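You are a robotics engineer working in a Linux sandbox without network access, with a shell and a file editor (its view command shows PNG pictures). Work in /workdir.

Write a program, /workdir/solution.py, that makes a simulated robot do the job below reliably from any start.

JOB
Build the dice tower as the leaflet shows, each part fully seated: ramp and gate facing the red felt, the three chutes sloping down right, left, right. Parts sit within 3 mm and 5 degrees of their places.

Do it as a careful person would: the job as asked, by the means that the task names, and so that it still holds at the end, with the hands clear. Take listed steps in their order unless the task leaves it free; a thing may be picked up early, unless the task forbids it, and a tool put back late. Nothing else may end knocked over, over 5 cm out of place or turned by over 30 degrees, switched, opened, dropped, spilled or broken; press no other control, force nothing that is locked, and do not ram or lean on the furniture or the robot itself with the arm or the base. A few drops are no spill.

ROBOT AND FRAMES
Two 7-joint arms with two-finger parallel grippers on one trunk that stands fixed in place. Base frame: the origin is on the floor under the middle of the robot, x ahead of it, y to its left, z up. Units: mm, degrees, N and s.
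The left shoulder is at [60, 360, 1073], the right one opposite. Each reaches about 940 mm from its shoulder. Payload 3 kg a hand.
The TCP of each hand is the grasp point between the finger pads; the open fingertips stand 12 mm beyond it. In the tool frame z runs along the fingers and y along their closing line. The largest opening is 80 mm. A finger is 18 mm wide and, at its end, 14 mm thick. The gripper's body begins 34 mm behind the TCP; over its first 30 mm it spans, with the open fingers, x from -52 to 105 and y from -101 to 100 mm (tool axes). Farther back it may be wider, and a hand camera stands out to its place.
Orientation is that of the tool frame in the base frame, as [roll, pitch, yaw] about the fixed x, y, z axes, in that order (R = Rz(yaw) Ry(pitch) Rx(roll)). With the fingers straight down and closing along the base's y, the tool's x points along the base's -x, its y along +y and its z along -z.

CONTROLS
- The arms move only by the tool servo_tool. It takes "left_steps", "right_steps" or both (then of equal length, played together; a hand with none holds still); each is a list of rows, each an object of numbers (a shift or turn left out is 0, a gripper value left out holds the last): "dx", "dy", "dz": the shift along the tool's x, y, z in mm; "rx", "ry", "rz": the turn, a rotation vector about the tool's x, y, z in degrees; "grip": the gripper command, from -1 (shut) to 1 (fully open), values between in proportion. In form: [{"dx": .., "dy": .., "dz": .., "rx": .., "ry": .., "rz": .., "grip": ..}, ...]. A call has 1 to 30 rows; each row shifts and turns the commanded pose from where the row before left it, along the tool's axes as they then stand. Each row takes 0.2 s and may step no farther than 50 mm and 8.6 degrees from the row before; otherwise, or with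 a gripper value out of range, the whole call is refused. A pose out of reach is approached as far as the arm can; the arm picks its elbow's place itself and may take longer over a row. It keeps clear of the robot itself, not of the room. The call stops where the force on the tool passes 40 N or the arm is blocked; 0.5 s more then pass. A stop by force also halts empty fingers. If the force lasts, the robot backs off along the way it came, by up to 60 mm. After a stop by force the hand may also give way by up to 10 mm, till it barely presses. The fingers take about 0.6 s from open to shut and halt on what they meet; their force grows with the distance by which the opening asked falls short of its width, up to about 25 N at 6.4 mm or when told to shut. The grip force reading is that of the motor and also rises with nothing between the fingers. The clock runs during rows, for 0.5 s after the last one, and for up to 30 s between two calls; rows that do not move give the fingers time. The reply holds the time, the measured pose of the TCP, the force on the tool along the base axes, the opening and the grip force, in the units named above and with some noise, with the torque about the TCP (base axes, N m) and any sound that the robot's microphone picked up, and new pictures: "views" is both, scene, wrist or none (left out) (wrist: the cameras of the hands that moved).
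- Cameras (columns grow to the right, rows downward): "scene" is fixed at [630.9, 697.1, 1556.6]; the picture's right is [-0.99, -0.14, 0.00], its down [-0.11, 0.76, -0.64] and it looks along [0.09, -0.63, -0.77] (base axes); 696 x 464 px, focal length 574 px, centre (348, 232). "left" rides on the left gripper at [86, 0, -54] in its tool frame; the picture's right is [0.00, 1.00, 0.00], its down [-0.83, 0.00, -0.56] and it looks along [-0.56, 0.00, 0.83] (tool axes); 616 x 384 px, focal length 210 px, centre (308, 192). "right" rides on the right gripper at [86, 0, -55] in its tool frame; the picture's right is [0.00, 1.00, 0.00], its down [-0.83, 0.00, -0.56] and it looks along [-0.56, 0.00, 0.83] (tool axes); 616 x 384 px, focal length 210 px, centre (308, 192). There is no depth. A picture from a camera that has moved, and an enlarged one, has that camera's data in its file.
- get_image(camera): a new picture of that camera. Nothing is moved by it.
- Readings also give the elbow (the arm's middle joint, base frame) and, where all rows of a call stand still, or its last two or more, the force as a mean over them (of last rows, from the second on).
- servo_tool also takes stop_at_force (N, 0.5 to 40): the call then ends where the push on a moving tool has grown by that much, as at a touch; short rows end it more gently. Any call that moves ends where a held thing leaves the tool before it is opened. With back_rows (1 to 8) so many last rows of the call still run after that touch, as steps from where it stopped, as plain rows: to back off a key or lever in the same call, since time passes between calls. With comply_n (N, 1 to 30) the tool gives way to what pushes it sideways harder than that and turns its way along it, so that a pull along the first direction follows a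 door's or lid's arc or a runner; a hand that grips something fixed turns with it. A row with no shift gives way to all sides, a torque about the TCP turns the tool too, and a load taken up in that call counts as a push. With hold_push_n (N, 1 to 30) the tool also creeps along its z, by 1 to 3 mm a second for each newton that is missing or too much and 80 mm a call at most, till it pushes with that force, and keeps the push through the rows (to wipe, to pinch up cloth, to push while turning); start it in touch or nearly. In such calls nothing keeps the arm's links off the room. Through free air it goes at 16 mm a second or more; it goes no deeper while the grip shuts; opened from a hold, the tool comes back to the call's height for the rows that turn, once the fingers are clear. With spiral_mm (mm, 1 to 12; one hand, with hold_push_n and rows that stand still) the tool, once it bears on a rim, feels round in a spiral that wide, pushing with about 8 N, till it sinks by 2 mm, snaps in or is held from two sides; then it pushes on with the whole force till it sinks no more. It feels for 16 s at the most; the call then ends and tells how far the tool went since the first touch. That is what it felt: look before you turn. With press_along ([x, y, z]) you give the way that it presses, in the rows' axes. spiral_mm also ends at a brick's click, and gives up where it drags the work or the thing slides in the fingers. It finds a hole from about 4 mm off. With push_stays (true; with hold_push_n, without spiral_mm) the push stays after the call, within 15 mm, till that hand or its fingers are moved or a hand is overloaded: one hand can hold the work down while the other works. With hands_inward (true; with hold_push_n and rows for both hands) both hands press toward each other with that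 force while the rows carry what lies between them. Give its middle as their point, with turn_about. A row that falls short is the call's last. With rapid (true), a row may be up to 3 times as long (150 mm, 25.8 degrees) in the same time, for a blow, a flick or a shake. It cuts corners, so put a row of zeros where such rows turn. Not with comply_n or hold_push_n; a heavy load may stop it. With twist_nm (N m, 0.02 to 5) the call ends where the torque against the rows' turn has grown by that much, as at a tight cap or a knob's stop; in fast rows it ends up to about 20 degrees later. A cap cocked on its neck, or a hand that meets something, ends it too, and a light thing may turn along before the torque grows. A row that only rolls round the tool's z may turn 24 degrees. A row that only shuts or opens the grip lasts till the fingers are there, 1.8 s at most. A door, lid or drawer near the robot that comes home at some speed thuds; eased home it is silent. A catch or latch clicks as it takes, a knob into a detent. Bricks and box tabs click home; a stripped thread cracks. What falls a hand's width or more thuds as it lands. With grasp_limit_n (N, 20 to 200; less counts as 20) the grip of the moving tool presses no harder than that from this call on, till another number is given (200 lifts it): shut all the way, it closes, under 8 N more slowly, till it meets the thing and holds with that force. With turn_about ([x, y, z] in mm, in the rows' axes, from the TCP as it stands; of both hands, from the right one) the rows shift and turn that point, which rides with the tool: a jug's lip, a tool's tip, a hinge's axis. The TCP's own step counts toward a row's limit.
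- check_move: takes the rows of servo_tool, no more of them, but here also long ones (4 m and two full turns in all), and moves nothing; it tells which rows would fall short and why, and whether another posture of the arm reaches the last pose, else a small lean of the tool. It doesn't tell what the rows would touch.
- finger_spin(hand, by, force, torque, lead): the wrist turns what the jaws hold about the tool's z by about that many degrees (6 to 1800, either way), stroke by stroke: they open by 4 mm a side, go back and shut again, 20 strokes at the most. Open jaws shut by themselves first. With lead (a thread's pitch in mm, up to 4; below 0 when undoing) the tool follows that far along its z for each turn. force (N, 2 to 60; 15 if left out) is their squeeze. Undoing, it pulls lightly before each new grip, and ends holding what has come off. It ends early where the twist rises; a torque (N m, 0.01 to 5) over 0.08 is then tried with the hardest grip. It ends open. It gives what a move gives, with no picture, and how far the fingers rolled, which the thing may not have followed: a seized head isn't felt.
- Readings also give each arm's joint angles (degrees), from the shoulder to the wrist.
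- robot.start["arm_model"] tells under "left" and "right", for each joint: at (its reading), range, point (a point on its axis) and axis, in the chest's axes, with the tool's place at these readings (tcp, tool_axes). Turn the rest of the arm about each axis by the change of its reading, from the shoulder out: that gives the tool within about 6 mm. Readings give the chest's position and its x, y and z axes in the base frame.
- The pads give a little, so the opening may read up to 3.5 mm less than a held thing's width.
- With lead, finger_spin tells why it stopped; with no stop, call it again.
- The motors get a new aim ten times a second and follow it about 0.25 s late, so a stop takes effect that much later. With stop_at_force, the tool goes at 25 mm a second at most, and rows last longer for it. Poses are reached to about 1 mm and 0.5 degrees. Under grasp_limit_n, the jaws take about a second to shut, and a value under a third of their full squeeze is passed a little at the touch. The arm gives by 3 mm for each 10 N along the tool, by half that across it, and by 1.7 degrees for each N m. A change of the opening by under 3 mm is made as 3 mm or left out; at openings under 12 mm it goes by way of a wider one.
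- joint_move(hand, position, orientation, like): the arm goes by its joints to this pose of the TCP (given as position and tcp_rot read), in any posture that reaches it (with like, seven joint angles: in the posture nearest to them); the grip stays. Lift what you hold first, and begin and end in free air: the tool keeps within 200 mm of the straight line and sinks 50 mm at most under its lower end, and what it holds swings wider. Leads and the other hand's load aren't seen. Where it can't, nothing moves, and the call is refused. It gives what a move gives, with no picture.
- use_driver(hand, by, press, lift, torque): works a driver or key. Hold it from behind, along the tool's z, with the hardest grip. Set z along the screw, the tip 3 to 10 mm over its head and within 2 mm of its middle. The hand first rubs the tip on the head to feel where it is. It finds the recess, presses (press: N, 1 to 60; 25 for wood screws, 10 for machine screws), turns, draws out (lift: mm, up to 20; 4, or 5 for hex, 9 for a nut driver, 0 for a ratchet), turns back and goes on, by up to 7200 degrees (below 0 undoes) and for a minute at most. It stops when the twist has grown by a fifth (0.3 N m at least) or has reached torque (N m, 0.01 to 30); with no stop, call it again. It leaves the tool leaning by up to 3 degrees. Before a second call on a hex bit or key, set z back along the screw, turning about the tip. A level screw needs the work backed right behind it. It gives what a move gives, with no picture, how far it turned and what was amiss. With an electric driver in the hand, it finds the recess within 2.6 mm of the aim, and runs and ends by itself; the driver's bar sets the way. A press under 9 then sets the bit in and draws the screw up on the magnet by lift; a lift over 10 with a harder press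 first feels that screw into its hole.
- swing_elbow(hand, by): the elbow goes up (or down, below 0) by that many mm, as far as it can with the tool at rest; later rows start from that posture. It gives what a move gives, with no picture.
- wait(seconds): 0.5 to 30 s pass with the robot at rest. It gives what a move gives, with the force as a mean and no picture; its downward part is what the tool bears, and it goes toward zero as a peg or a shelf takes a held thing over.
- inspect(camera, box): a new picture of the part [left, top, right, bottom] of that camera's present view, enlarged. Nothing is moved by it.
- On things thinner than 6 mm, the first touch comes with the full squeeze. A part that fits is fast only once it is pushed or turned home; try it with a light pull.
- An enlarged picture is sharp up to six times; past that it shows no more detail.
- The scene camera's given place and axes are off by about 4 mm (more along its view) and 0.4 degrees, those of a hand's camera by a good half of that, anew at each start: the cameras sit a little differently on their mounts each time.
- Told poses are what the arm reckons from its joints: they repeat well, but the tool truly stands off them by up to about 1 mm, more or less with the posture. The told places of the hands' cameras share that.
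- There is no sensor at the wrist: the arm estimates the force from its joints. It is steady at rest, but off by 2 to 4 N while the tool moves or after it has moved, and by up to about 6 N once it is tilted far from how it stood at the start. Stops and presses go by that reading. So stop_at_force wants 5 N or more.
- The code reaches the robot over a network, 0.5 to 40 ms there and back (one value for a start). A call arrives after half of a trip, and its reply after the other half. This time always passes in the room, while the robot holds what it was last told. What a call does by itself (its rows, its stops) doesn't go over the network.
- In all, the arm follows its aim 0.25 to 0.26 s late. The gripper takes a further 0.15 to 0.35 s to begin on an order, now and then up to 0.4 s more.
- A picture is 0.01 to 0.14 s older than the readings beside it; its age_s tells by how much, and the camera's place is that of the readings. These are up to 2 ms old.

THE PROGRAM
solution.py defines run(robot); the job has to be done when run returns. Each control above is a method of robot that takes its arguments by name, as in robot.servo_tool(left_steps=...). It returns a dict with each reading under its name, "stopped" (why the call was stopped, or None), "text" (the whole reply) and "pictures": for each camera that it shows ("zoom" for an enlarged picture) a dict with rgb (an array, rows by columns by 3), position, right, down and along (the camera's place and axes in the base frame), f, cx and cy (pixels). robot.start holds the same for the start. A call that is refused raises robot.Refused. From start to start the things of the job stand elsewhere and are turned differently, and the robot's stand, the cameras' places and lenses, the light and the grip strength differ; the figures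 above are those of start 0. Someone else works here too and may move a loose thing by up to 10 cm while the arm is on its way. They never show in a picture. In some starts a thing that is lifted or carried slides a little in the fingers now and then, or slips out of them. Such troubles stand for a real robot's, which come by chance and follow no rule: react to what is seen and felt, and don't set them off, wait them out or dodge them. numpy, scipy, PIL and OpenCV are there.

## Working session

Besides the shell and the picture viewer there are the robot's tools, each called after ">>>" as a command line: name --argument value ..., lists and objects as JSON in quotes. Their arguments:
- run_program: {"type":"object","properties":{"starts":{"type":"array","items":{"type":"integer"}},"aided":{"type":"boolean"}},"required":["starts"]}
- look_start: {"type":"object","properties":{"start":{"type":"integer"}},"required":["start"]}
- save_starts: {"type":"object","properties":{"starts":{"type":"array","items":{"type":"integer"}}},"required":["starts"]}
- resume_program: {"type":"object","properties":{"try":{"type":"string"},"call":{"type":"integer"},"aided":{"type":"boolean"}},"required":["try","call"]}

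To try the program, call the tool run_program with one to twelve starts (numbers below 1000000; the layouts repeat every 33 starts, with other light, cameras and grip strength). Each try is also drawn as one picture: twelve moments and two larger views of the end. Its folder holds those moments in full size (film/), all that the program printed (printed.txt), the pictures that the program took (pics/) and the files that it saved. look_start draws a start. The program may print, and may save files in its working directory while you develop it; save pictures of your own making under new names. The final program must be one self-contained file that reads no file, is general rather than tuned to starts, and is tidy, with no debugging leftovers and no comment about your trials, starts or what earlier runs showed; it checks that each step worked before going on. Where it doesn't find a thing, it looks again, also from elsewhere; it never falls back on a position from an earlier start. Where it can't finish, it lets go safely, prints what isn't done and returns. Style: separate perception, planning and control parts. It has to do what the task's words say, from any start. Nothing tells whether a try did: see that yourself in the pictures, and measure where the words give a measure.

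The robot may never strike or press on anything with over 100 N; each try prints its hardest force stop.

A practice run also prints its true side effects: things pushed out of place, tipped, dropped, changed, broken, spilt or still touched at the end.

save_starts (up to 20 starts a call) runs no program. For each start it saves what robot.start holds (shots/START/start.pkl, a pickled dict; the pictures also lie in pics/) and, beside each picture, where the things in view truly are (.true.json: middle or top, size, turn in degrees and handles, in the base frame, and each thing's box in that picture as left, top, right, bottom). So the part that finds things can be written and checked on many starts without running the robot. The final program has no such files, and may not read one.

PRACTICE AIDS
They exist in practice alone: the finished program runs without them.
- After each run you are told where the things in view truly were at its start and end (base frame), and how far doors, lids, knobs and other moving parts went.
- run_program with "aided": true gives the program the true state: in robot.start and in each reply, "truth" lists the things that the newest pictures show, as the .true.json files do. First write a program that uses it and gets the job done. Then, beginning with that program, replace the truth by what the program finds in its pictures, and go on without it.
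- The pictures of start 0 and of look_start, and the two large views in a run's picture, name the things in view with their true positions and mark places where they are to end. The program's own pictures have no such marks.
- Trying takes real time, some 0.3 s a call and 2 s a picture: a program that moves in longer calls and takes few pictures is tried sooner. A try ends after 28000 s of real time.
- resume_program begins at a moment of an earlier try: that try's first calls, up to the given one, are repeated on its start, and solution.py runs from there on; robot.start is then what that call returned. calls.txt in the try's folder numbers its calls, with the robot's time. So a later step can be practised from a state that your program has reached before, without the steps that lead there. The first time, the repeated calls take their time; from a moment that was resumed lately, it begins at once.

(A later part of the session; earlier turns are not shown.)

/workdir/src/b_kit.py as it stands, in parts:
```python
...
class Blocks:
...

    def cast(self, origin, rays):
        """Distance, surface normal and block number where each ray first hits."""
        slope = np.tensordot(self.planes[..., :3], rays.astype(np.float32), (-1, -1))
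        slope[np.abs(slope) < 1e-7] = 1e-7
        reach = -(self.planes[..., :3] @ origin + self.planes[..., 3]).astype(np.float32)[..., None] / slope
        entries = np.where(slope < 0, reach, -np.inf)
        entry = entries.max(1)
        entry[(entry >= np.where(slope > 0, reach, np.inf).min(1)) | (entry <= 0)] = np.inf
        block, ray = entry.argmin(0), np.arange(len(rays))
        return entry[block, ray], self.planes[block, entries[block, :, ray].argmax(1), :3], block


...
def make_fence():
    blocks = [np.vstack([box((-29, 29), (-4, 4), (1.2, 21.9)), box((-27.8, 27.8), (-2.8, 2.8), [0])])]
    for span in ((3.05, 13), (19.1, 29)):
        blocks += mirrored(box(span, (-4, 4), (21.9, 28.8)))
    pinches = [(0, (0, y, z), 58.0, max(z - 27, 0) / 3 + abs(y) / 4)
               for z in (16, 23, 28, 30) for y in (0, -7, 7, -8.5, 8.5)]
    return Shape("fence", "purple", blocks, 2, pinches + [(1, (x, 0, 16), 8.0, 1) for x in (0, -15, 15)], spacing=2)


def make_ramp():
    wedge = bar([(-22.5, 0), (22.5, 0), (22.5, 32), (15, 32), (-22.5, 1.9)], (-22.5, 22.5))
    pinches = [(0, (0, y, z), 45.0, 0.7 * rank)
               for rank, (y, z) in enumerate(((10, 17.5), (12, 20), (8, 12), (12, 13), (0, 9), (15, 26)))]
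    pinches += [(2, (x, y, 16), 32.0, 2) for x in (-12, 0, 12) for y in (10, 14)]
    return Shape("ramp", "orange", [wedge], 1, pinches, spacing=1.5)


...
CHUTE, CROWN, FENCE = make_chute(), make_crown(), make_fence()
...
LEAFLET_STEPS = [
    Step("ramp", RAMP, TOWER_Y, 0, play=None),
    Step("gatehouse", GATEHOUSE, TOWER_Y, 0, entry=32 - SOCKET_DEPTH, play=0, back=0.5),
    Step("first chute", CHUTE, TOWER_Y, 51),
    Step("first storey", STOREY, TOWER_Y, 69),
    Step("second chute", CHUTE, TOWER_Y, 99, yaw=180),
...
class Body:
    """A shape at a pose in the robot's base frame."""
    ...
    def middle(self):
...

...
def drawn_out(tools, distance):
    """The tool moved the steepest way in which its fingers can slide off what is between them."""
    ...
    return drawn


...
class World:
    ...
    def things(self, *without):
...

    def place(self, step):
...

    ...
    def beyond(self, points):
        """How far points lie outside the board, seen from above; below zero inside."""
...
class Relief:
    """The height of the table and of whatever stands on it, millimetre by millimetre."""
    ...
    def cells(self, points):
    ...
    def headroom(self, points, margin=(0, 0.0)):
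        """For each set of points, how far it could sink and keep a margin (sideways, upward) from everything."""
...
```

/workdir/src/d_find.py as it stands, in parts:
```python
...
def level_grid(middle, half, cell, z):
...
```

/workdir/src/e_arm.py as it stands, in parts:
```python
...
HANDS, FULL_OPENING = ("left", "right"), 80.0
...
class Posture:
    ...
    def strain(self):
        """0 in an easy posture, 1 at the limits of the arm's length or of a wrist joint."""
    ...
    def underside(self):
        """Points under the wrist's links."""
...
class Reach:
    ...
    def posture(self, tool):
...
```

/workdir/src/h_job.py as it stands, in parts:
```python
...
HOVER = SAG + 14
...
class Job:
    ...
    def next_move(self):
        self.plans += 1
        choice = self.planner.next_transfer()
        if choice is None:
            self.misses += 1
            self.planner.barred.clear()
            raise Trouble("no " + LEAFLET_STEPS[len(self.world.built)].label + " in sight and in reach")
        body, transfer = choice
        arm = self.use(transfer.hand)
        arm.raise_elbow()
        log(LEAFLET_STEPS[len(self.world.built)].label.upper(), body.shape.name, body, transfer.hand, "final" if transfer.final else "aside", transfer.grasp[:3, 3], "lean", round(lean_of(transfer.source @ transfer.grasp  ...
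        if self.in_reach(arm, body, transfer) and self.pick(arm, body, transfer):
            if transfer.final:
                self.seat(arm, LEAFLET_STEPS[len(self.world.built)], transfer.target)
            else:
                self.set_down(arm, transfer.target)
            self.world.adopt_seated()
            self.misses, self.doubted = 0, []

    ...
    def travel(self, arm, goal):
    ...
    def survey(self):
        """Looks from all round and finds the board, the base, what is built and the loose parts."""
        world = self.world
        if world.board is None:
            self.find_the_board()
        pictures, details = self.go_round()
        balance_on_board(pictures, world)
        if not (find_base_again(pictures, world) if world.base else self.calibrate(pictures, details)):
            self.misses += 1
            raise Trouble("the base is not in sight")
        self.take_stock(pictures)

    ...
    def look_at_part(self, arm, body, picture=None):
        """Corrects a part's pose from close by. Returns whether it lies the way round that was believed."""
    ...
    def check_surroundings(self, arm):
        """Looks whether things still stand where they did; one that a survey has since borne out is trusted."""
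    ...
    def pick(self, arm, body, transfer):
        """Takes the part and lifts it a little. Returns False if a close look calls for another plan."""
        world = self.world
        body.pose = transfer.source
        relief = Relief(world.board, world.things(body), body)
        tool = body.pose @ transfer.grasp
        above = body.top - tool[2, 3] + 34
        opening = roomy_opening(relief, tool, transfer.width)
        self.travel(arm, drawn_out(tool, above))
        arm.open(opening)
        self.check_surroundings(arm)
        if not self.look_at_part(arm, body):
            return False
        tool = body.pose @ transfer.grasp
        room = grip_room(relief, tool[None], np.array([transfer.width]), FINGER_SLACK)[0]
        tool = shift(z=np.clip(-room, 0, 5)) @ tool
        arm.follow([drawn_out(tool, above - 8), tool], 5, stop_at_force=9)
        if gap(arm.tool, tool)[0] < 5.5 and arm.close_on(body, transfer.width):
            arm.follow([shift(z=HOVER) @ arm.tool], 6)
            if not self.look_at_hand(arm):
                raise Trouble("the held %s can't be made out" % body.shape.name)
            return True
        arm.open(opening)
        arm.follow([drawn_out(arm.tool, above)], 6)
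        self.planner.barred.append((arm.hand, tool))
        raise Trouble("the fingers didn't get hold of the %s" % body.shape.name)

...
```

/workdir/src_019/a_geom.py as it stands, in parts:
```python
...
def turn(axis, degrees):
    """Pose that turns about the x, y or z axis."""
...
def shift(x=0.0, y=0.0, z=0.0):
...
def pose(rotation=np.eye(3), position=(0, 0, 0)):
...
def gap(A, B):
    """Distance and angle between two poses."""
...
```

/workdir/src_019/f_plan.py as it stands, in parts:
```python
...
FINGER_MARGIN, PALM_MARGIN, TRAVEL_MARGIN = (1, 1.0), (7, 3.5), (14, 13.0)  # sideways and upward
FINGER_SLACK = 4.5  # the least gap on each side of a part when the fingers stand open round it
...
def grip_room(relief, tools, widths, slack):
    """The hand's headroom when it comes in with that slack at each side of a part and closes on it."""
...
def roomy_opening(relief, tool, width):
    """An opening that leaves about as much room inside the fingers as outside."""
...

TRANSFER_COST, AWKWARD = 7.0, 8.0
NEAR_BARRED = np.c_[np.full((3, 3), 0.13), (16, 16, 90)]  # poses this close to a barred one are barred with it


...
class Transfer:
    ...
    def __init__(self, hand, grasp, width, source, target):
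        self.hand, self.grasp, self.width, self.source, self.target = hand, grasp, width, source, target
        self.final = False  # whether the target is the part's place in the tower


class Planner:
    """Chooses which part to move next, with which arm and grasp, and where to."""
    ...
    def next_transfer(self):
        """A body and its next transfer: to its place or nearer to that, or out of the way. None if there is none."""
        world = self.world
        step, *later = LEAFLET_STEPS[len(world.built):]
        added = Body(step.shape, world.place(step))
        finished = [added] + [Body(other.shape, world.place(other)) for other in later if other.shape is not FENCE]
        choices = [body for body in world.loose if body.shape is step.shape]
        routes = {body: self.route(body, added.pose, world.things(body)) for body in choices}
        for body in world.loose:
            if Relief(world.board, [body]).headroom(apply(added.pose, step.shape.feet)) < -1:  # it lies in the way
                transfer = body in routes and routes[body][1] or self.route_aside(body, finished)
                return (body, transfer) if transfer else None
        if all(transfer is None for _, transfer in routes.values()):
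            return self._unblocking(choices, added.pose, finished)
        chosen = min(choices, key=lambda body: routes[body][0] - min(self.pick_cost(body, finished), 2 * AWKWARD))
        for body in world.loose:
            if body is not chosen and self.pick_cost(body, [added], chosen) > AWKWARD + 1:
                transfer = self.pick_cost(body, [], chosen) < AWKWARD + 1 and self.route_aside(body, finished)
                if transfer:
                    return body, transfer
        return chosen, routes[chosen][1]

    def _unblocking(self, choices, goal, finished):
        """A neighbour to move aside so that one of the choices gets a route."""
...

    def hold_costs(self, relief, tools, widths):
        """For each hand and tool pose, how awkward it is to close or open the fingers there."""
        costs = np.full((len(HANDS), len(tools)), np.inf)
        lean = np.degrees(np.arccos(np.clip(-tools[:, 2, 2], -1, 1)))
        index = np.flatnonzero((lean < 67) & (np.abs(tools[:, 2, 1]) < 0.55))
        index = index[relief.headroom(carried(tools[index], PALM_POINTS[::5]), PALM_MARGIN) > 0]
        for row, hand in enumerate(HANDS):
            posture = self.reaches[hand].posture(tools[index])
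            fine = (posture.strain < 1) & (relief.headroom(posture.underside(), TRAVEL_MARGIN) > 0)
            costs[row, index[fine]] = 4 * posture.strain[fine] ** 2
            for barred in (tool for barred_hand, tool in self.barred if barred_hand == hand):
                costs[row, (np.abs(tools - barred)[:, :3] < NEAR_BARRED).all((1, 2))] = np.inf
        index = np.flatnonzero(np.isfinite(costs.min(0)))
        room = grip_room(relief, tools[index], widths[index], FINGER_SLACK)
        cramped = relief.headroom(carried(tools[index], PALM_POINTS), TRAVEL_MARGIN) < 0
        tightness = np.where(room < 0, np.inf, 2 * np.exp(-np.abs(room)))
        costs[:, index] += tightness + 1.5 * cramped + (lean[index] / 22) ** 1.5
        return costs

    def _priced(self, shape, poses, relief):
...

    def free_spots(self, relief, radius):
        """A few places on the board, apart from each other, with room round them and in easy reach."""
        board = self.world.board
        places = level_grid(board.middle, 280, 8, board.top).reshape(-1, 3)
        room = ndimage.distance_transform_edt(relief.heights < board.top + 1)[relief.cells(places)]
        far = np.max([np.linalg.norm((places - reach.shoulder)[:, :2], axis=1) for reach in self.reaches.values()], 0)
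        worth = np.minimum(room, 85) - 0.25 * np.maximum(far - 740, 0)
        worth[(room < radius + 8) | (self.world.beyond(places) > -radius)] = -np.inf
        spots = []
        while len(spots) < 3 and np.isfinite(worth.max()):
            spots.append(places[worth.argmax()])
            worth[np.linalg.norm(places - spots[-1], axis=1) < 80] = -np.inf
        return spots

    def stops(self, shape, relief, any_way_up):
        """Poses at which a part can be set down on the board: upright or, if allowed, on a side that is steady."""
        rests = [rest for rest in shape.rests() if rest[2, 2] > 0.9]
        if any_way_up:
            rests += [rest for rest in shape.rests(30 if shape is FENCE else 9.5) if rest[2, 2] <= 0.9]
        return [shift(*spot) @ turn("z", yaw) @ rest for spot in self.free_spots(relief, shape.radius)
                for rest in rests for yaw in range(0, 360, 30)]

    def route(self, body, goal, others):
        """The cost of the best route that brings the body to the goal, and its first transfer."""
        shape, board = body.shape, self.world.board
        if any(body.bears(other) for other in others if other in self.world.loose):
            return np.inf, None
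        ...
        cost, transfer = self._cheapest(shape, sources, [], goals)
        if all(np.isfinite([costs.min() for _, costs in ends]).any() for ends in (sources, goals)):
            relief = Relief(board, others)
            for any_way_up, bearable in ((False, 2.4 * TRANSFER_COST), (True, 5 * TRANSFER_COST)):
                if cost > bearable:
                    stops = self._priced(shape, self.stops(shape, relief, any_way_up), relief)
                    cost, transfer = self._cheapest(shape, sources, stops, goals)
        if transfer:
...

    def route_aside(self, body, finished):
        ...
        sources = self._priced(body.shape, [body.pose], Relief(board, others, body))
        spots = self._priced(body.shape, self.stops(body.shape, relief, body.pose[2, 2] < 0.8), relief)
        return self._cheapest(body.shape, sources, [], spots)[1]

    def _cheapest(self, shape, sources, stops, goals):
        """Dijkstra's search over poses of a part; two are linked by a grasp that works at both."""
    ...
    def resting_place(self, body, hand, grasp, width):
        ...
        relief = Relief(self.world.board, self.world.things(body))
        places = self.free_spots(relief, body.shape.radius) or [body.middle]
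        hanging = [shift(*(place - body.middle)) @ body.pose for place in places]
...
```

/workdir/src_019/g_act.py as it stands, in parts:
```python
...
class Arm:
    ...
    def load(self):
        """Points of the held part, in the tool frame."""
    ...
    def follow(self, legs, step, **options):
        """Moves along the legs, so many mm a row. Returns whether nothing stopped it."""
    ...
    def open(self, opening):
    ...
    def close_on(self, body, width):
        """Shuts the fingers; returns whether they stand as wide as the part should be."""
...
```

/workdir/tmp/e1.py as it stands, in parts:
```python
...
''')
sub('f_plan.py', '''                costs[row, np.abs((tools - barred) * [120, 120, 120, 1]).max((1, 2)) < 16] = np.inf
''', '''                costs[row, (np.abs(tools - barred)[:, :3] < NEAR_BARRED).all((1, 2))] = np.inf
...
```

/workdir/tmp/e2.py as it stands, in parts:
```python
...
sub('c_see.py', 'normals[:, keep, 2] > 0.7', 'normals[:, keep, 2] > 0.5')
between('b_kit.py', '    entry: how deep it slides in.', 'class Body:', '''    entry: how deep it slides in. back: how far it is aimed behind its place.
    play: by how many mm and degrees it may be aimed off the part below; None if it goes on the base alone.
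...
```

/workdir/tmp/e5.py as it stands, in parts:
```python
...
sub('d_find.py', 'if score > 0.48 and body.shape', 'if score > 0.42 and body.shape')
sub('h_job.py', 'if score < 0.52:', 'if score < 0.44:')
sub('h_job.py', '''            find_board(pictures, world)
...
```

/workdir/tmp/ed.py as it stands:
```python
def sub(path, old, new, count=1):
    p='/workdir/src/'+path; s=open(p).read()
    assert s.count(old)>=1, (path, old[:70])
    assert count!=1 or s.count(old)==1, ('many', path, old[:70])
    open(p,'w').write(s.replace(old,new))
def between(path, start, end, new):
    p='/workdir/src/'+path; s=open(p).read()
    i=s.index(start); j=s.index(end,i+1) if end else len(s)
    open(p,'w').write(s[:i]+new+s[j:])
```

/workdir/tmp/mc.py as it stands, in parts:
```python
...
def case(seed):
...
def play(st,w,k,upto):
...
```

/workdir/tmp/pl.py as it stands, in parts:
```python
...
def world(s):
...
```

```bash
cd /workdir/tmp; cat > dg.py <<'E'
from mc import *
for seed in map(int,sys.argv[2:]):
    key,st,w,k,body=case(seed); ok,out=play(st,w,k,min(9,k+1+sum(s.shape is body.shape for s in LEAFLET_STEPS[k+1:])*2))
    if ok: print(seed,'ok',*out); continue
    P=Planner(st,w); step=LEAFLET_STEPS[len(w.built)]
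    for body in [x for x in w.loose if x.shape is step.shape]:
        g=P.grasps[body.shape]; relief=Relief(w.board,w.things(body),body); tools=body.pose@g.poses
        lean=np.degrees(np.arccos(np.clip(-tools[:,2,2],-1,1))); m=(lean<67)&(np.abs(tools[:,2,1])<.55); tools=tools[m]; wd=g.widths[m]
        room=grip_room(relief,tools,wd,FINGER_SLACK); txt=''
        for h in HANDS:
            p=P.reaches[h].posture(tools); u=relief.headroom(p.underside(),TRAVEL_MARGIN); u0=relief.headroom(p.underside(),(3,0))
            f=lambda m: '%.2f'%p.strain[m].min() if m.any() else '-'
            txt+=f" {h[0]}: strain free {f(room>-99)} room {f(room>=0)} +wrist {f((room>=0)&(u>0))} tight {f((room>=0)&(u0>0))};"
        print(seed,body.shape.name,body.middle[:2].round(),'up',body.pose[2,:3].round(1),'built',len(w.built),txt,'spots',[s[:2].round().astype(int).tolist() for s in P.free_spots(Relief(w.board,w.things(body)),body.shape.radius)])
E
python dg.py src 5 10 14 23 52 83 85 91 113 121 135 > o1.txt & python dg.py src 157 163 174 179 191 198 205 220 243 279 > o2.txt; wait; cat o1.txt o2.txt | sed 's/strain //g'
```

```text
5 crown [810. -15.] up [0. 0. 1.] built 7  l: free 1.83 room 2.17 +wrist 2.53 tight 2.17; r: free 1.63 room 1.63 +wrist 1.63 tight 1.63; spots [[653, -79], [733, -55], [661, -159]]
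10 fence [811. 283.] up [-0.  0. -1.] built 8  l: free 0.00 room 0.00 +wrist 0.00 tight 0.00; r: free 3.12 room 3.12 +wrist 3.41 tight 3.26; spots [[619, -82], [699, -50], [595, 182]]
14 crown [815. -37.] up [-0.  0. -1.] built 7  l: free 2.08 room 2.29 +wrist 2.55 tight 2.29; r: free 1.06 room 1.06 +wrist 1.06 tight 1.06; spots [[599, -144], [607, -64], [687, -72]]
23 chute [881.  -6.] up [0. 0. 1.] built 6  l: free 1.41 room 1.47 +wrist 1.47 tight 1.47; r: free 1.23 room 1.23 +wrist 1.23 tight 1.23; spots [[711, -41], [791, -57], [871, -17]]
52 storey [861. 242.] up [0. 0. 1.] built 5  l: free 0.48 room 1.33 +wrist 1.33 tight 1.33; r: free 3.44 room 4.29 +wrist 4.43 tight 4.29; spots [[638, -2], [638, 230], [814, -10]]
83 chute [886.   1.] up [1. 0. 0.] built 6  l: free 1.17 room 2.59 +wrist 2.59 tight 2.59; r: free 2.06 room 2.91 +wrist 2.91 tight 2.91; spots [[712, -40], [792, -56], [872, -16]]
85 ramp [589. 135.] up [ 0.   0.6 -0.8] built 0  l: free 0.00 room - +wrist - tight -; r: free 0.00 room - +wrist - tight -; spots [[612, -165], [596, 179], [596, 259]]
91 chute [742. 231.] up [-1.  0.  0.] built 6  l: free 0.00 room 0.70 +wrist 0.70 tight 0.70; r: free 1.61 room 1.61 +wrist 1.61 tight 1.61; spots [[629, -95], [629, -15], [709, 1]]
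113 ramp [571. 101.] up [-1.  0.  0.] built 0  l: free 0.00 room 0.00 +wrist 0.00 tight 0.00; r: free 0.00 room 0.00 +wrist 0.00 tight 0.00; spots [[576, 163], [592, -45], [656, -93]]
121 storey [840. 180.] up [0. 0. 1.] built 5  l: free 0.28 room 1.20 +wrist 1.20 tight 1.20; r: free 2.45 room 3.95 +wrist 3.95 tight 3.95; spots [[633, -138], [713, -114], [657, 214]]
135 chute [846.  83.] up [0. 0. 1.] built 6  l: free 1.70 room 2.65 +wrist 2.65 tight 2.65; r: free 2.90 room 3.75 +wrist 3.75 tight 3.75; spots [[620, -88], [596, 184], [660, -160]]
157 chute [936. -19.] up [0. 0. 1.] built 6  l: free 2.13 room 2.13 +wrist 2.23 tight 2.13; r: free 1.99 room 1.99 +wrist 2.05 tight 2.05; spots [[711, -41], [791, -57], [871, -17]]
163 crown [836.  21.] up [0. 0. 1.] built 7  l: free 1.28 room 2.65 +wrist 2.65 tight 2.65; r: free 1.62 room 2.19 +wrist 2.19 tight 2.19; spots [[613, -130], [613, -50], [693, -58]]
174 fence [622. 215.] up [-0.  0. -1.] built 8  l: free 0.00 room 0.00 +wrist 0.00 tight 0.00; r: free 0.34 room 0.34 +wrist 0.34 tight 0.34; spots [[595, -144], [595, -64], [675, -48]]
179 fence [679. 116.] up [-0.  0. -1.] built 8  l: free 0.00 room 0.00 +wrist 0.00 tight 0.00; r: free 0.63 room 0.63 +wrist 2.94 tight 1.51; spots [[602, -100], [674, -60], [594, 180]]
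191 fence [640.  32.] up [-1.  0.  0.] built 8  l: free 0.00 room 0.00 +wrist 0.00 tight 0.00; r: free 0.00 room 0.00 +wrist 0.00 tight 0.00; spots [[645, -88], [709, -40], [645, 200]]
198 crown [828. -59.] up [0. 0. 1.] built 7  l: free 1.59 room 2.21 +wrist 2.61 tight 2.21; r: free 1.27 room 1.32 +wrist 1.32 tight 1.32; spots [[601, -138], [609, -58], [689, -66]]
205 fence [619. 207.] up [-0.  0. -1.] built 8  l: free 0.00 room 0.00 +wrist 0.00 tight 0.00; r: free 0.22 room 0.35 +wrist 0.35 tight 0.35; spots [[595, -110], [595, -30], [675, -46]]
220 fence [722. 161.] up [-0.  0. -1.] built 8  l: free 0.00 room 0.00 +wrist 0.00 tight 0.00; r: free 2.10 room 2.11 +wrist 2.11 tight 2.11; spots [[598, -144], [598, -64], [678, -56]]
243 chute [768. 173.] up [ 0. -1.  0.] built 6  l: free 0.00 room 4.74 +wrist - tight -; r: free 1.07 room 6.86 +wrist - tight -; spots [[585, -143], [593, -63], [609, 209]]
279 ramp [614. 217.] up [ 0.   0.6 -0.8] built 0  l: free 0.00 room 0.00 +wrist 0.00 tight 0.00; r: free 0.34 room 0.81 +wrist 0.81 tight 0.81; spots [[584, -142], [600, 266], [816, -30]]
```

```bash
cd /workdir; rm -rf src_022; cp -r src src_022; cd tmp; python - <<'E'
from ed import *
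between('f_plan.py','    def free_spots','    def route(self','''    def free_spots(self, relief, radius):
        """Places on the board, apart from each other; first those with room round them and in easy reach."""
        board = self.world.board
        places = level_grid(board.middle, 280, 8, board.top).reshape(-1, 3)
        room = ndimage.distance_transform_edt(relief.heights < board.top + 1)[relief.cells(places)]
        distances = np.array([np.linalg.norm((places - reach.shoulder)[:, :2], axis=1) for reach in self.reaches.values()])
        overhang = self.world.beyond(places) + radius
        worth = (np.minimum(room, 85) - 0.25 * np.maximum(distances.max(0) - 740, 0)
                 - np.maximum(distances.min(0) - 760, 0) - 2 * np.maximum(overhang, 0))
        worth[(room < radius + 6) | (overhang > radius / 2)] = -np.inf
        spots = []
        while len(spots) < 9 and np.isfinite(worth.max()):
            spots.append(places[worth.argmax()])
            worth[np.linalg.norm(places - spots[-1], axis=1) < 70] = -np.inf
        return spots

    def stops(self, shape, relief, any_way_up, spots=FIRST_SPOTS):
        """Poses at which a part can be set down on the board: upright or, if allowed, on a side that is steady."""
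        rests = [rest for rest in shape.rests() if rest[2, 2] > 0.9]
        if any_way_up:
            rests += [rest for rest in shape.rests(30 if shape is FENCE else 9.5) if rest[2, 2] <= 0.9]
        return [shift(*spot) @ turn("z", yaw) @ rest for spot in self.free_spots(relief, shape.radius)[spots]
                for rest in rests for yaw in range(0, 360, 30)]

''')
sub('f_plan.py','''            relief = Relief(board, others)
            for any_way_up, bearable in ((False, 2.4 * TRANSFER_COST), (True, 5 * TRANSFER_COST)):
                if cost > bearable:
                    stops = self._priced(shape, self.stops(shape, relief, any_way_up), relief)
''','''            relief = Relief(board, others)
            for any_way_up, spots, bearable in ((False, FIRST_SPOTS, 2.4), (True, FIRST_SPOTS, 5), (True, ALL_SPOTS, 9)):
                if cost > bearable * TRANSFER_COST:
                    stops = self._priced(shape, self.stops(shape, relief, any_way_up, spots), relief)
''')
sub('f_plan.py','''        spots = self._priced(body.shape, self.stops(body.shape, relief, body.pose[2, 2] < 0.8), relief)
        return self._cheapest(body.shape, sources, [], spots)[1]
''','''        for spots in (FIRST_SPOTS, ALL_SPOTS):
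            stops = self._priced(body.shape, self.stops(body.shape, relief, body.pose[2, 2] < 0.8, spots), relief)
            transfer = self._cheapest(body.shape, sources, [], stops)[1]
            if transfer:
                return transfer
        return None
''')
sub('f_plan.py','''TRANSFER_COST, AWKWARD = 7.0, 8.0
''','''TRANSFER_COST, AWKWARD = 7.0, 8.0
FIRST_SPOTS, ALL_SPOTS = slice(3), slice(None)
''')
sub('f_plan.py','places = self.free_spots(relief, body.shape.radius) or [body.middle]','places = self.free_spots(relief, body.shape.radius)[FIRST_SPOTS] or [body.middle]')
sub('b_kit.py','''    pinches = [(0, (0, y, z), 58.0, max(z - 27, 0) / 3 + abs(y) / 4)
               for z in (16, 23, 28, 30) for y in (0, -7, 7, -8.5, 8.5)]''','''    pinches = [(0, (0, y, z), 58.0, max(z - 27, 16 - z, 0) / 3 + abs(y) / 4)
               for z in (6, 16, 23, 28, 30) for y in (0, -7, 7, -8.5, 8.5)]''')
E
cat > p2.py <<'E'
from mc import *
st,s=pickle.load(open('w100.pkl','rb')); w=world(s); t=time.time(); print(play(st,w,0,9),time.time()-t)
E
python p2.py src; sed -i 's/body.shape.radius)\])/body.shape.radius)[:0]])/' dg.py; python dg.py src 10 85 91 113 191 > o1.txt & python dg.py src 174 179 205 220 279 > o2.txt; wait; cat o1.txt o2.txt | sed 's/strain //g'
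```

```text
(True, ['chL*', 'raL', 'gaR*', 'gaL', 'chL', 'stL', 'chL', 'stL', 'chR*', 'chL', 'crL', 'feL*', 'feL']) 16.483184814453125
10 fence [811. 283.] up [-0.  0. -1.] built 8  l: free 0.00 room 0.00 +wrist 0.00 tight 0.00; r: free 3.04 room 3.07 +wrist 3.37 tight 3.21; spots []
85 ramp [589. 135.] up [ 0.   0.6 -0.8] built 0  l: free 0.00 room - +wrist - tight -; r: free 0.00 room - +wrist - tight -; spots []
91 chute [742. 231.] up [-1.  0.  0.] built 6  l: free 0.00 room 0.70 +wrist 0.70 tight 0.70; r: free 1.61 room 1.61 +wrist 1.61 tight 1.61; spots []
113 ok raR* raL* raL* raL
191 fence [640.  32.] up [-1.  0.  0.] built 8  l: free 0.00 room 0.00 +wrist 0.00 tight 0.00; r: free 0.00 room 0.00 +wrist 0.00 tight 0.00; spots []
174 fence [622. 215.] up [-0.  0. -1.] built 8  l: free 0.00 room 0.00 +wrist 0.00 tight 0.00; r: free 0.32 room 0.32 +wrist 0.32 tight 0.32; spots []
179 fence [679. 116.] up [-0.  0. -1.] built 8  l: free 0.00 room 0.00 +wrist 0.00 tight 0.00; r: free 0.60 room 0.60 +wrist 2.92 tight 1.16; spots []
205 fence [619. 207.] up [-0.  0. -1.] built 8  l: free 0.00 room 0.00 +wrist 0.00 tight 0.00; r: free 0.20 room 0.31 +wrist 0.31 tight 0.31; spots []
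220 fence [722. 161.] up [-0.  0. -1.] built 8  l: free 0.00 room 0.00 +wrist 0.00 tight 0.00; r: free 2.10 room 2.11 +wrist 2.11 tight 2.11; spots []
279 ramp [614. 217.] up [ 0.   0.6 -0.8] built 0  l: free 0.00 room 0.00 +wrist 0.00 tight 0.00; r: free 0.34 room 0.81 +wrist 0.81 tight 0.81; spots []
```

```bash
cd /workdir/tmp; python - <<'E'
from ed import *
sub('b_kit.py','''((10, 17.5), (12, 20), (8, 12), (12, 13), (0, 9), (15, 26)))]''','''((10, 17.5), (12, 20), (8, 12), (12, 13), (0, 9), (15, 26), (6, 15), (8, 7)))]''')
E
cat > p3.py <<'E'
from mc import *
for seed in map(int,sys.argv[2:]):
    key,st,w,k,body=case(seed); P=Planner(st,w); shape=body.shape; others=w.things(body); goal=w.place(LEAFLET_STEPS[k]); board=w.board
    src=P._priced(shape,[body.pose@t for t in shape.twins],Relief(board,others,body)); gl=P._priced(shape,[goal@t for t in shape.twins],Relief(board,others,Body(shape,goal)))
    relief=Relief(board,others); stops=P._priced(shape,P.stops(shape,relief,True),relief)
    cls={}
    for T,c in stops: cls.setdefault(tuple(T[2,:3].round(1)+0.),[]).append(c)
    H={'src':np.min([c for _,c in src],0),'goal':np.min([c for _,c in gl],0),**{str(np.array(a)):np.min(v,0) for a,v in cls.items()}}
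    print(seed,shape.name,body.pose[2,:3].round(1),P.route(body,goal,others)[0])
    for a in H: print('  %-18s'%a,*['%5.1f'%(H[a]+H[b]).min() for b in H])
E
python p3.py src 174 191 279 91
```

```text
174 fence [-0.  0. -1.] inf
  src                  1.4   inf   inf   inf
  goal                 inf   1.3   1.1  12.9
  [0. 0. 1.]           inf   1.1   0.0  10.3
  [ 0. -1.  0.]        inf  12.9  10.3   2.5
191 fence [-1.  0.  0.] inf
  src                  1.0   inf   inf   inf
  goal                 inf   1.3   1.1  12.9
  [0. 0. 1.]           inf   1.1   0.0  10.3
  [ 0. -1.  0.]        inf  12.9  10.3   2.5
279 ramp [ 0.   0.6 -0.8] inf
  src                  5.8   inf   inf   inf   4.6   inf   inf
  goal                 inf   1.8   0.9   inf   inf   inf   inf
  [0. 0. 1.]           inf   0.9   0.0   inf   inf  11.1   inf
  [1. 0. 0.]           inf   inf   inf   2.0   inf  10.6   inf
  [ 0.   0.6 -0.8]     4.6   inf   inf   inf   2.4   inf   inf
  [ 0. -1.  0.]        inf   inf  11.1  10.6   inf   0.3  10.6
  [-1.  0.  0.]        inf   inf   inf   inf   inf  10.6   2.0
91 chute [-1.  0.  0.] inf
  src                  0.0   inf   inf   inf   inf   inf   inf
  goal                 inf   0.6   0.9   inf   inf   inf   9.5
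  [0. 0. 1.]           inf   0.9   0.2  11.2  11.2   inf  11.2
  [1. 0. 0.]           inf   inf  11.2   0.0   inf  11.1   inf
  [0. 1. 0.]           inf   inf  11.2   inf   0.0  11.1   inf
  [ 0.  0. -1.]        inf   inf   inf  11.1  11.1   1.5  11.1
  [ 0. -1.  0.]        inf   9.5  11.2   inf   inf  11.1   0.0
```

```bash
cd /workdir/tmp; cp ../src_022/b_kit.py ../src/b_kit.py; cat > dg2.py <<'E'
from mc import *
for seed in map(int,sys.argv[2:]):
    key,st,w,k,body=case(seed); ok,out=play(st,w,k,min(9,k+1+sum(s.shape is body.shape for s in LEAFLET_STEPS[k+1:])*2))
    if ok: print(seed,'ok',*out); continue
    P=Planner(st,w); step=LEAFLET_STEPS[len(w.built)]
    for body in [x for x in w.loose if x.shape is step.shape]:
      txt=''
      for tw in (0,-11,11,-22,22,45):
        g=P.grasps[body.shape]; relief=Relief(w.board,w.things(body),body); tools=shift(*body.middle)@turn('z',tw)@shift(*-body.middle)@body.pose@g.poses
        lean=np.degrees(np.arccos(np.clip(-tools[:,2,2],-1,1))); m=(lean<67)&(np.abs(tools[:,2,1])<.55); tools=tools[m]; wd=g.widths[m]
        room=grip_room(relief,tools,wd,FINGER_SLACK+abs(tw)/4); best=9
        for h in HANDS:
            p=P.reaches[h].posture(tools); m=(room>=0)&(relief.headroom(p.underside(),TRAVEL_MARGIN)>0)
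            if m.any(): best=min(best,p.strain[m].min())
        txt+=' %d:%.2f'%(tw,best)
      print(seed,body.shape.name,body.middle[:2].round(),'up',body.pose[2,:3].round(1),P.reaches['right'].shoulder.round(),txt)
E
python dg2.py src 5 14 23 52 83 > o1.txt & python dg2.py src 121 135 157 163 198 243 > o2.txt; wait; cat o1.txt o2.txt
```

```text
5 crown [810. -15.] up [0. 0. 1.] [  60. -360. 1073.]  0:1.63 -11:1.23 11:0.81 -22:0.80 22:1.22 45:0.20
14 crown [815. -37.] up [-0.  0. -1.] [  60. -360. 1073.]  0:1.06 -11:0.64 11:1.47 -22:0.28 22:1.63 45:0.76
23 chute [881.  -6.] up [0. 0. 1.] [  60. -360. 1073.]  0:1.23 -11:1.07 11:1.23 -22:1.03 22:1.32 45:1.25
52 storey [861. 242.] up [0. 0. 1.] [  60. -360. 1073.]  0:1.33 -11:1.35 11:0.99 -22:0.66 22:0.57 45:0.13
83 chute [886.   1.] up [1. 0. 0.] [  60. -360. 1073.]  0:2.59 -11:2.62 11:2.27 -22:2.19 22:1.10 45:1.09
121 storey [840. 180.] up [0. 0. 1.] [  60. -360. 1073.]  0:1.20 -11:1.09 11:0.96 -22:0.97 22:0.63 45:0.00
135 chute [846.  83.] up [0. 0. 1.] [  60. -360. 1073.]  0:2.65 -11:2.53 11:2.48 -22:2.66 22:2.35 45:9.00
157 chute [936. -19.] up [0. 0. 1.] [  60. -360. 1073.]  0:2.05 -11:2.37 11:2.02 -22:2.05 22:1.93 45:1.87
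163 crown [836.  21.] up [0. 0. 1.] [  60. -360. 1073.]  0:2.19 -11:1.34 11:3.44 -22:0.91 22:9.00 45:2.93
198 crown [828. -59.] up [0. 0. 1.] [  60. -360. 1073.]  0:1.32 -11:0.84 11:1.64 -22:0.45 22:1.41 45:0.42
243 chute [768. 173.] up [ 0. -1.  0.] [  60. -360. 1073.]  0:9.00 -11:1.43 11:3.06 -22:1.97 22:1.36 45:0.26
```

```bash
cd /workdir/tmp; cat ../src/a_geom.py | sed -n 1,94p | grep -n "^def " ; python - <<'E'
from ed import *
sub('f_plan.py','''        self.final = False  # whether the target is the part's place in the tower
''','''        self.final = False  # whether the target is the part's place in the tower
        self.askew = 0.0  # by how many degrees the closing fingers have to turn the part to bring it to `source`
''')
sub('f_plan.py','''            return self._unblocking(choices, added.pose, finished)
''','''            return self._unblocking(choices, added.pose, finished) or self._turning(choices, added.pose)
''')
sub('f_plan.py','''    def hold_costs(self''','''    def _turning(self, choices, goal):
        """A part that can be reached with the fingers askew, so that it turns flush with them as they close."""
        for askew, body in itertools.product((-10, 10, -19, 19), choices):
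            transfer = self.route(Body(body.shape, body.turned(askew)), goal, self.world.things(body))[1]
            if transfer and body.shape is not FENCE:
                transfer.askew = askew
                return body, transfer
        return None

    def hold_costs(self''')
sub('b_kit.py','''    def cast(self, origin, rays):
        distance, normal, block''','''    def turned(self, yaw):
        """Its pose after a turn on the spot."""
        return shift(*self.middle) @ turn("z", yaw) @ shift(*-self.middle) @ self.pose

    def cast(self, origin, rays):
        distance, normal, block''')
between('h_job.py','''        world = self.world
        body.pose = transfer.source''','''            arm.follow([shift(z=HOVER) @ arm.tool], 6)
            if not self.look_at_hand''','''        world, tool = self.world, transfer.source @ transfer.grasp
        body.pose = Body(body.shape, transfer.source).turned(-transfer.askew)
        relief = Relief(world.board, world.things(body), body)
        above, span = body.top - tool[2, 3] + 34, transfer.width + 0.7 * abs(transfer.askew)
        opening = roomy_opening(relief, tool, span)
        self.travel(arm, drawn_out(tool, above))
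        arm.open(opening)
        self.check_surroundings(arm)
        if not self.look_at_part(arm, body):
            return False
        body.pose = body.turned(transfer.askew)
        tool = body.pose @ transfer.grasp
        room = grip_room(relief, tool[None], np.array([span]), FINGER_SLACK)[0]
        tool = shift(z=np.clip(-room, 0, 5)) @ tool
        arm.follow([drawn_out(tool, above - 8), tool], 5, stop_at_force=9)
        if gap(arm.tool, tool)[0] < 5.5 and arm.close_on(body, transfer.width):
''')
sub('h_job.py','"final" if transfer.final else "aside", ','"final" if transfer.final else "aside", "askew", transfer.askew, ')
open('/workdir/src/z_askew.py','w').write('''#--
_next = Planner.next_transfer
def _forced(self):
    choice = _next(self)
    if choice and choice[0].shape is not FENCE and choice[1].final:
        body, step = choice[0], LEAFLET_STEPS[len(self.world.built)]
        for askew in ((19, -19) if len(self.world.built) % 2 else (-19, 19)):
            t = self.route(Body(body.shape, body.turned(askew)), self.world.place(step), self.world.things(body))[1]
            if t and t.final:
                t.askew = askew
                return body, t
    return choice
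Planner.next_transfer = _forced
''')
E
cd ../src; python3 ../tmp/build.py a_geom.py b_kit.py c_see.py d_find.py e_arm.py f_plan.py g_act.py h_job.py z_askew.py z_dev.py; cd ..; python -c "import solution"; cd tmp; python mc.py src 5 14 23 52 83 > o1.txt & cd /workdir/tmp; python mc.py src 121 163 198 243 91 85 > o2.txt; wait; cat o1.txt o2.txt
```

```text
17:def turn(axis, degrees):
22:def shift(x=0.0, y=0.0, z=0.0):
26:def pose(rotation=np.eye(3), position=(0, 0, 0)):
32:def inverse(T):
36:def apply(T, points):
40:def nudged(T, twist):
45:def twist_between(A, B):
50:def gap(A, B):
56:def joined(legs):
61:def evenly(way, step, step_turn):
70:def yaw_of(T):
74:def levelled(T):
78:def unit(vectors):
82:def wrap(degrees):
86:def lean_of(T):  # DEV
88:def log(*items):  # DEV
5 ok start 65 step 7 crown rel base [91. 75.] up [0. 0. 1.] built 8 crL
14 ok start 37 step 7 crown rel base [92. 99.] up [-0.  0. -1.] built 8 crR* crL
23 FAIL start 1 step 6 chute rel base [163.  58.] up [0. 0. 1.] built 6
52 ok start 110 step 5 storey rel base [-133.  111.] up [0. 0. 1.] built 6 stL
83 FAIL start 100 step 2 chute rel base [157.  63.] up [1. 0. 0.] built 6 chL stL chL stL
5 2 14s
121 ok start 42 step 5 storey rel base [-86. 130.] up [0. 0. 1.] built 6 stL
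163 ok start 53 step 7 crown rel base [ 50. 114.] up [0. 0. 1.] built 8 crR
198 ok start 50 step 7 crown rel base [120. 111.] up [0. 0. 1.] built 8 crR
243 FAIL start 107 step 4 chute rel base [-95.  52.] up [ 0. -1.  0.] built 6 chL stL
91 FAIL start 99 step 2 chute rel base [-102.   -6.] up [-1.  0.  0.] built 6 chL stL chR* chL stL
85 FAIL start 97 step 0 ramp rel base [79. 12.] up [ 0.   0.6 -0.8] built 0
6 3 154s
```

>>> run_program --starts '[100,110]'

```text
start 100: the program ran to its end; ended at 1059 s after 637 calls; force stops 0; side effects: none; picture: runs/023_start100/film.png
truly, at the start (base frame, mm): dice tower base middle [829.0, 159.0, 760.0], turned -92.0 degrees; dice ramp middle [711.0, 367.0, 765.0], turned 159.0 degrees; gatehouse middle [767.0, -45.0, 777.0], turned 106.0 degrees; dice chute middle [812.0, 265.0, 761.0], turned 94.0 degrees; tower storey middle [693.0, 153.0, 767.0], turned -43.0 degrees; dice chute middle [869.0, -58.0, 761.0], turned 121.0 degrees; tower storey middle [797.0, 452.0, 764.0], turned -21.0 degrees; dice chute middle [681.0, 46.0, 761.0], turned -55.0 degrees; tower crown middle [777.0, 63.0, 762.0], turned -9.0 degrees; dice fence middle [670.0, 245.0, 763.0], turned -176.0 degrees
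truly, at the end (base frame, mm): dice tower base middle [831.0, 159.0, 760.0], turned -92.0 degrees; dice ramp middle [878.0, 157.0, 770.0], turned -93.0 degrees; gatehouse middle [878.0, 158.0, 782.0], turned -92.0 degrees; dice chute middle [878.0, 158.0, 865.0], turned 88.0 degrees; tower storey middle [878.0, 158.0, 841.0], turned -92.0 degrees; dice chute middle [878.0, 158.0, 913.0], turned -92.0 degrees; tower storey middle [878.0, 158.0, 889.0], turned 87.0 degrees; dice chute middle [878.0, 158.0, 817.0], turned -92.0 degrees; tower crown middle [878.0, 158.0, 932.0], turned -2.0 degrees; dice fence middle [758.0, 162.0, 768.0], turned -92.0 degrees
Looking again: the fingers didn't get hold of the ramp
Looking again: the fingers didn't get hold of the ramp
Looking again: the fingers didn't get hold of the ramp
Looking again: the held storey can't be made out
Looking again: the held storey can't be made out

start 110: the program ran to its end; ended at 1884 s after 1078 calls; force stops 0; side effects: none; picture: runs/023_start110/film.png
truly, at the start (base frame, mm): dice tower base middle [747.0, 111.0, 760.0], turned -91.0 degrees; dice ramp middle [604.0, 267.0, 765.0], turned -165.0 degrees; gatehouse middle [846.0, -6.0, 777.0], turned -97.0 degrees; dice chute middle [738.0, 219.0, 761.0], turned 66.0 degrees; tower storey middle [849.0, 219.0, 767.0], turned -84.0 degrees; dice chute middle [715.0, -78.0, 761.0], turned -32.0 degrees; tower storey middle [704.0, 403.0, 764.0], turned -49.0 degrees; dice chute middle [615.0, 22.0, 761.0], turned 31.0 degrees; tower crown middle [818.0, -127.0, 762.0], turned 87.0 degrees; dice fence middle [839.0, 360.0, 763.0], turned 81.0 degrees; dice tower work board middle [750.0, 111.0, 744.0],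 turned -91.0 degrees
truly, at the end (base frame, mm): dice tower base middle [747.0, 111.0, 760.0], turned -91.0 degrees; dice ramp middle [586.0, -120.0, 765.0], turned -92.0 degrees; gatehouse middle [846.0, -6.0, 777.0], turned -97.0 degrees; dice chute middle [738.0, 219.0, 761.0], turned 66.0 degrees; tower storey middle [849.0, 219.0, 767.0], turned -84.0 degrees; dice chute middle [715.0, -78.0, 761.0], turned -32.0 degrees; tower storey middle [704.0, 404.0, 764.0], turned -49.0 degrees; dice chute middle [615.0, 22.0, 761.0], turned 31.0 degrees; tower crown middle [818.0, -127.0, 762.0], turned 87.0 degrees; dice fence middle [839.0, 360.0, 763.0], turned 81.0 degrees
Looking again: the fingers didn't get hold of the ramp
Looking again: the fingers didn't get hold of the ramp
Looking again: the fingers didn't get hold of the ramp
Looking again: the fingers didn't get hold of the ramp
Looking again: the fingers didn't get hold of the ramp
Looking again: the fingers didn't get hold of the ramp
Looking again: the fingers didn't get hold of the ramp
Looking again: the fingers didn't get hold of the ramp
Looking again: the fingers didn't get hold of the ramp
Looking again: the fingers didn't get hold of the ramp
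Looking again: the fingers didn't get hold of the ramp
Looking again: the fingers didn't get hold of the ramp
Looking again: the fingers didn't get hold of the ramp
Looking again: the fingers didn't get hold of the ramp
Looking again: the fingers didn't get hold of the ramp
Looking again: the fingers didn't get hold of the ramp
Looking again: the fingers didn't get hold of the ramp
Looking again: the fingers didn't get hold of the ramp
Looking again: the fingers didn't get hold of the ramp
Looking again: the fingers didn't get hold of the ramp
Looking again: the fingers didn't get hold of the ramp
Looking again: the fingers didn't get hold of the ramp
Looking again: the fingers didn't get hold of the ramp
Looking again: the fingers didn't get hold of the ramp
Looking again: the fingers didn't get hold of the ramp
Not done: ramp, gatehouse, first chute, first storey, second chute, second storey, third chute, crown, fence
```

```bash
cd /workdir/tmp; grep -A9 "^[A-Z ]* [a-z]* \[" ../runs/023_start100/log.txt | grep "askew\|shut\|in hand\|TROUBLE" | cut -c1-150 | head -50; echo; grep -A9 "^RAMP" ../runs/023_start110/log.txt | grep -v "#" | cut -c1-150 | head -18
```

```text
RAMP ramp [710.5 367.5 765.7 y159.2 l0.6] left final askew -19 [0.0 10.25 23.03] lean 29 30 yaw 50 178
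   shut 49.0 44.8 
TROUBLE the fingers didn't get hold of the ramp
RAMP ramp [708.2 370.3 765.7 y158.0 l0.7] left final askew 19 [0.0 10.25 23.03] lean 29 30 yaw 87 178
   shut 48.8 44.8 
TROUBLE the fingers didn't get hold of the ramp
RAMP ramp [711.8 370.7 765.8 y159.2 l0.9] left final askew 19 [0.0 10.25 23.03] lean 29 30 yaw -92 -2
   shut 49.1 44.5 
TROUBLE the fingers didn't get hold of the ramp
RAMP ramp [715.3 371.2 765.7 y160.3 l0.9] left final askew 0.0 [0.0 10.25 23.03] lean 29 30 yaw 70 178
   shut 44.3 44.7 
  in hand 0.98 1.0 1 [-0.31 0.18 -0.11 -0.01 -0.02 0.04]
GATEHOUSE gatehouse [766.9 -45.1 777.1 y106.2 l0.5] right aside askew 0.0 [0.0 0.61 45.45] lean 10 10 yaw 16 90
   shut 55.4 44.9 
GATEHOUSE gatehouse [735.9 -55.8 777.5 y180.0 l0.1] left final askew 19 [0.0 -1.2 45.29] lean 20 20 yaw -71 -2
   shut 57.1 44.8 
  in hand 0.57 0.86 29 [-0.42 0.03 -0.01 -0.03 -0.63 0.12]
  in hand 0.59 0.87 29 [0.28 -0.05 0.14 -0.0 0.43 0.08]
  in hand 0.57 0.85 29 [-0.44 0.1 -0.13 -0.04 -0.62 0.16]
  in hand 0.63 0.85 1 [-0.27 -0.15 -0.19 0.0 -0.48 0.19]
  in hand 0.57 0.89 29 [-0.15 0.01 0.2 -0.06 -0.23 0.24]
  in hand 0.62 0.94 1 [0.59 -0.06 0.26 0.03 0.82 0.13]
  in hand 0.61 0.88 1 [-0.67 -0.03 -0.16 -0.03 -0.96 0.21]
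  in hand 0.62 0.94 1 [0.83 -0.1 0.4 0.14 1.2 0.13]
  in hand 0.62 0.88 1 [-0.81 -0.01 -0.33 0.06 -1.18 0.14]
  in hand 0.67 0.93 1 [-0.18 -0.13 -0.17 0.06 -0.26 0.19]
  in hand 0.64 0.9 1 [-0.13 -0.05 0.06 0.03 -0.2 0.23]
  in hand 0.68 0.93 1 [0.1 -0.09 -0.01 0.04 -0.03 0.23]
  in hand 0.64 0.89 1 [-0.1 0.01 0.05 0.07 -0.1 0.18]
  in hand 0.69 0.88 1 [0.11 -0.14 0.02 0.13 0.06 0.16]
  in hand 0.67 0.88 1 [-0.27 -0.15 0.11 0.03 -0.37 0.17]
  in hand 0.64 0.91 1 [0.18 0.06 0.2 0.17 0.42 0.05]
FIRST CHUTE chute [681.1 46.2 760.9 y-55.2 l0.3] left final askew -19 [0.0 -1.2 19.29] lean 20 20 yaw -164 177
   shut 55.4 45.3 
FIRST STOREY storey [796.5 452.8 764.7 y158.4 l11.3] left final askew 19 [0.0 -1.2 21.29] lean 10 20 yaw -92 178
   shut 58.0 44.3 
  in hand 0.36 0.64 29 [-1.85 -0.73 -1.47 -0.15 -3.48 0.12]
FIRST STOREY storey [693.3 152.9 767.0 y-132.8 l0.2] left final askew 19 [0.0 -1.2 21.29] lean 20 20 yaw -114 178
   shut 55.4 44.9 
  in hand 0.71 0.85 1 [1.75 0.47 -0.14 0.65 -1.41 -1.55]
SECOND CHUTE chute [811.6 265.6 761.1 y93.6 l0.5] left final askew -19 [0.0 12.61 16.45] lean 10 10 yaw -15 -2
   shut 57.2 45.1 
  in hand 0.5 0.8 29 [-1.96 -0.31 0.77 0.37 0.11 -0.32]
  in hand 0.53 0.88 29 [-0.55 0.47 0.46 0.29 -0.14 -0.38]
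  in hand 0.53 0.8 29 [0.7 -0.64 -0.33 -0.02 0.57 -0.25]
  in hand 0.55 0.88 29 [-0.42 -0.13 0.14 -0.07 -0.14 -0.22]
  in hand 0.57 0.81 29 [-0.48 -0.1 0.02 0.03 -0.93 -0.3]
  in hand 0.58 0.87 29 [0.59 0.23 -0.51 -0.09 0.02 -0.19]
  in hand 0.59 0.83 29 [-1.65 -0.59 1.0 -0.24 -0.06 -0.17]
  in hand 0.6 0.89 29 [0.3 0.09 -0.31 -0.14 -0.02 -0.16]

RAMP ramp [604.4 267.0 764.1 y-164.6 l0.6] left final askew -19 [0.0 11.39 23.45] lean 10 10 yaw 86 179
   move l 16 [-0.3 -0.9 0.5 -0.14 0.05 -0.3]  [1.2 -0.8 -0.2] 80.0 [12 26 -2 126 22 28 77]
  part 0.94 [-0.18 -0.35 0.26 -0.29 0.59 -0.02]
   move l 12 [-0.07 0.08 -0.75 -0.23 -0.11 0.13]  [1.9 -1.0 2.7] 80.0 [10 32 0 124 25 24 74]
   shut 49.6 29.4 
   move l 10 [-0.07 0.8 -0.05 0.0 0.0 0.0]  [1.7 -0.8 0.0] 78.6 [12 26 -2 126 22 29 77]
TROUBLE the fingers didn't get hold of the ramp
   move l 6 [0.0 -0.5 0.76 -0.0 0.0 0.0]  [-0.5 -1.4 1.0] 78.6 [13 21 -4 127 20 34 80]
--
RAMP ramp [601.5 267.3 764.1 y-165.8 l0.9] left final askew -19 [0.0 11.39 23.45] lean 10 10 yaw -95 -1
   move l 17 [-0.34 -0.12 0.08 0.09 0.02 -0.1]  [0.6 -1.6 0.2] 78.6 [21 26 -10 127 30 29 -110]
  part 0.82 [-0.56 -0.03 0.16 -0.0 0.81 -0.27]
   move l 12 [0.56 -0.4 0.46 -0.11 -0.06 0.15]  [-0.2 -1.8 0.5] 78.6 [20 32 -9 124 34 27 -113]
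   shut 49.6 29.5 
   move l 10 [-0.75 0.29 -0.0 0.0 0.0 0.0]  [0.8 -1.1 0.3] 78.6 [22 26 -11 126 30 30 -109]
TROUBLE the fingers didn't get hold of the ramp
   move l 6 [-0.1 0.1 -0.33 0.0 0.0 0.0]  [0.5 -2.3 -0.4] 78.6 [23 21 -13 127 26 34 -106]
--
```

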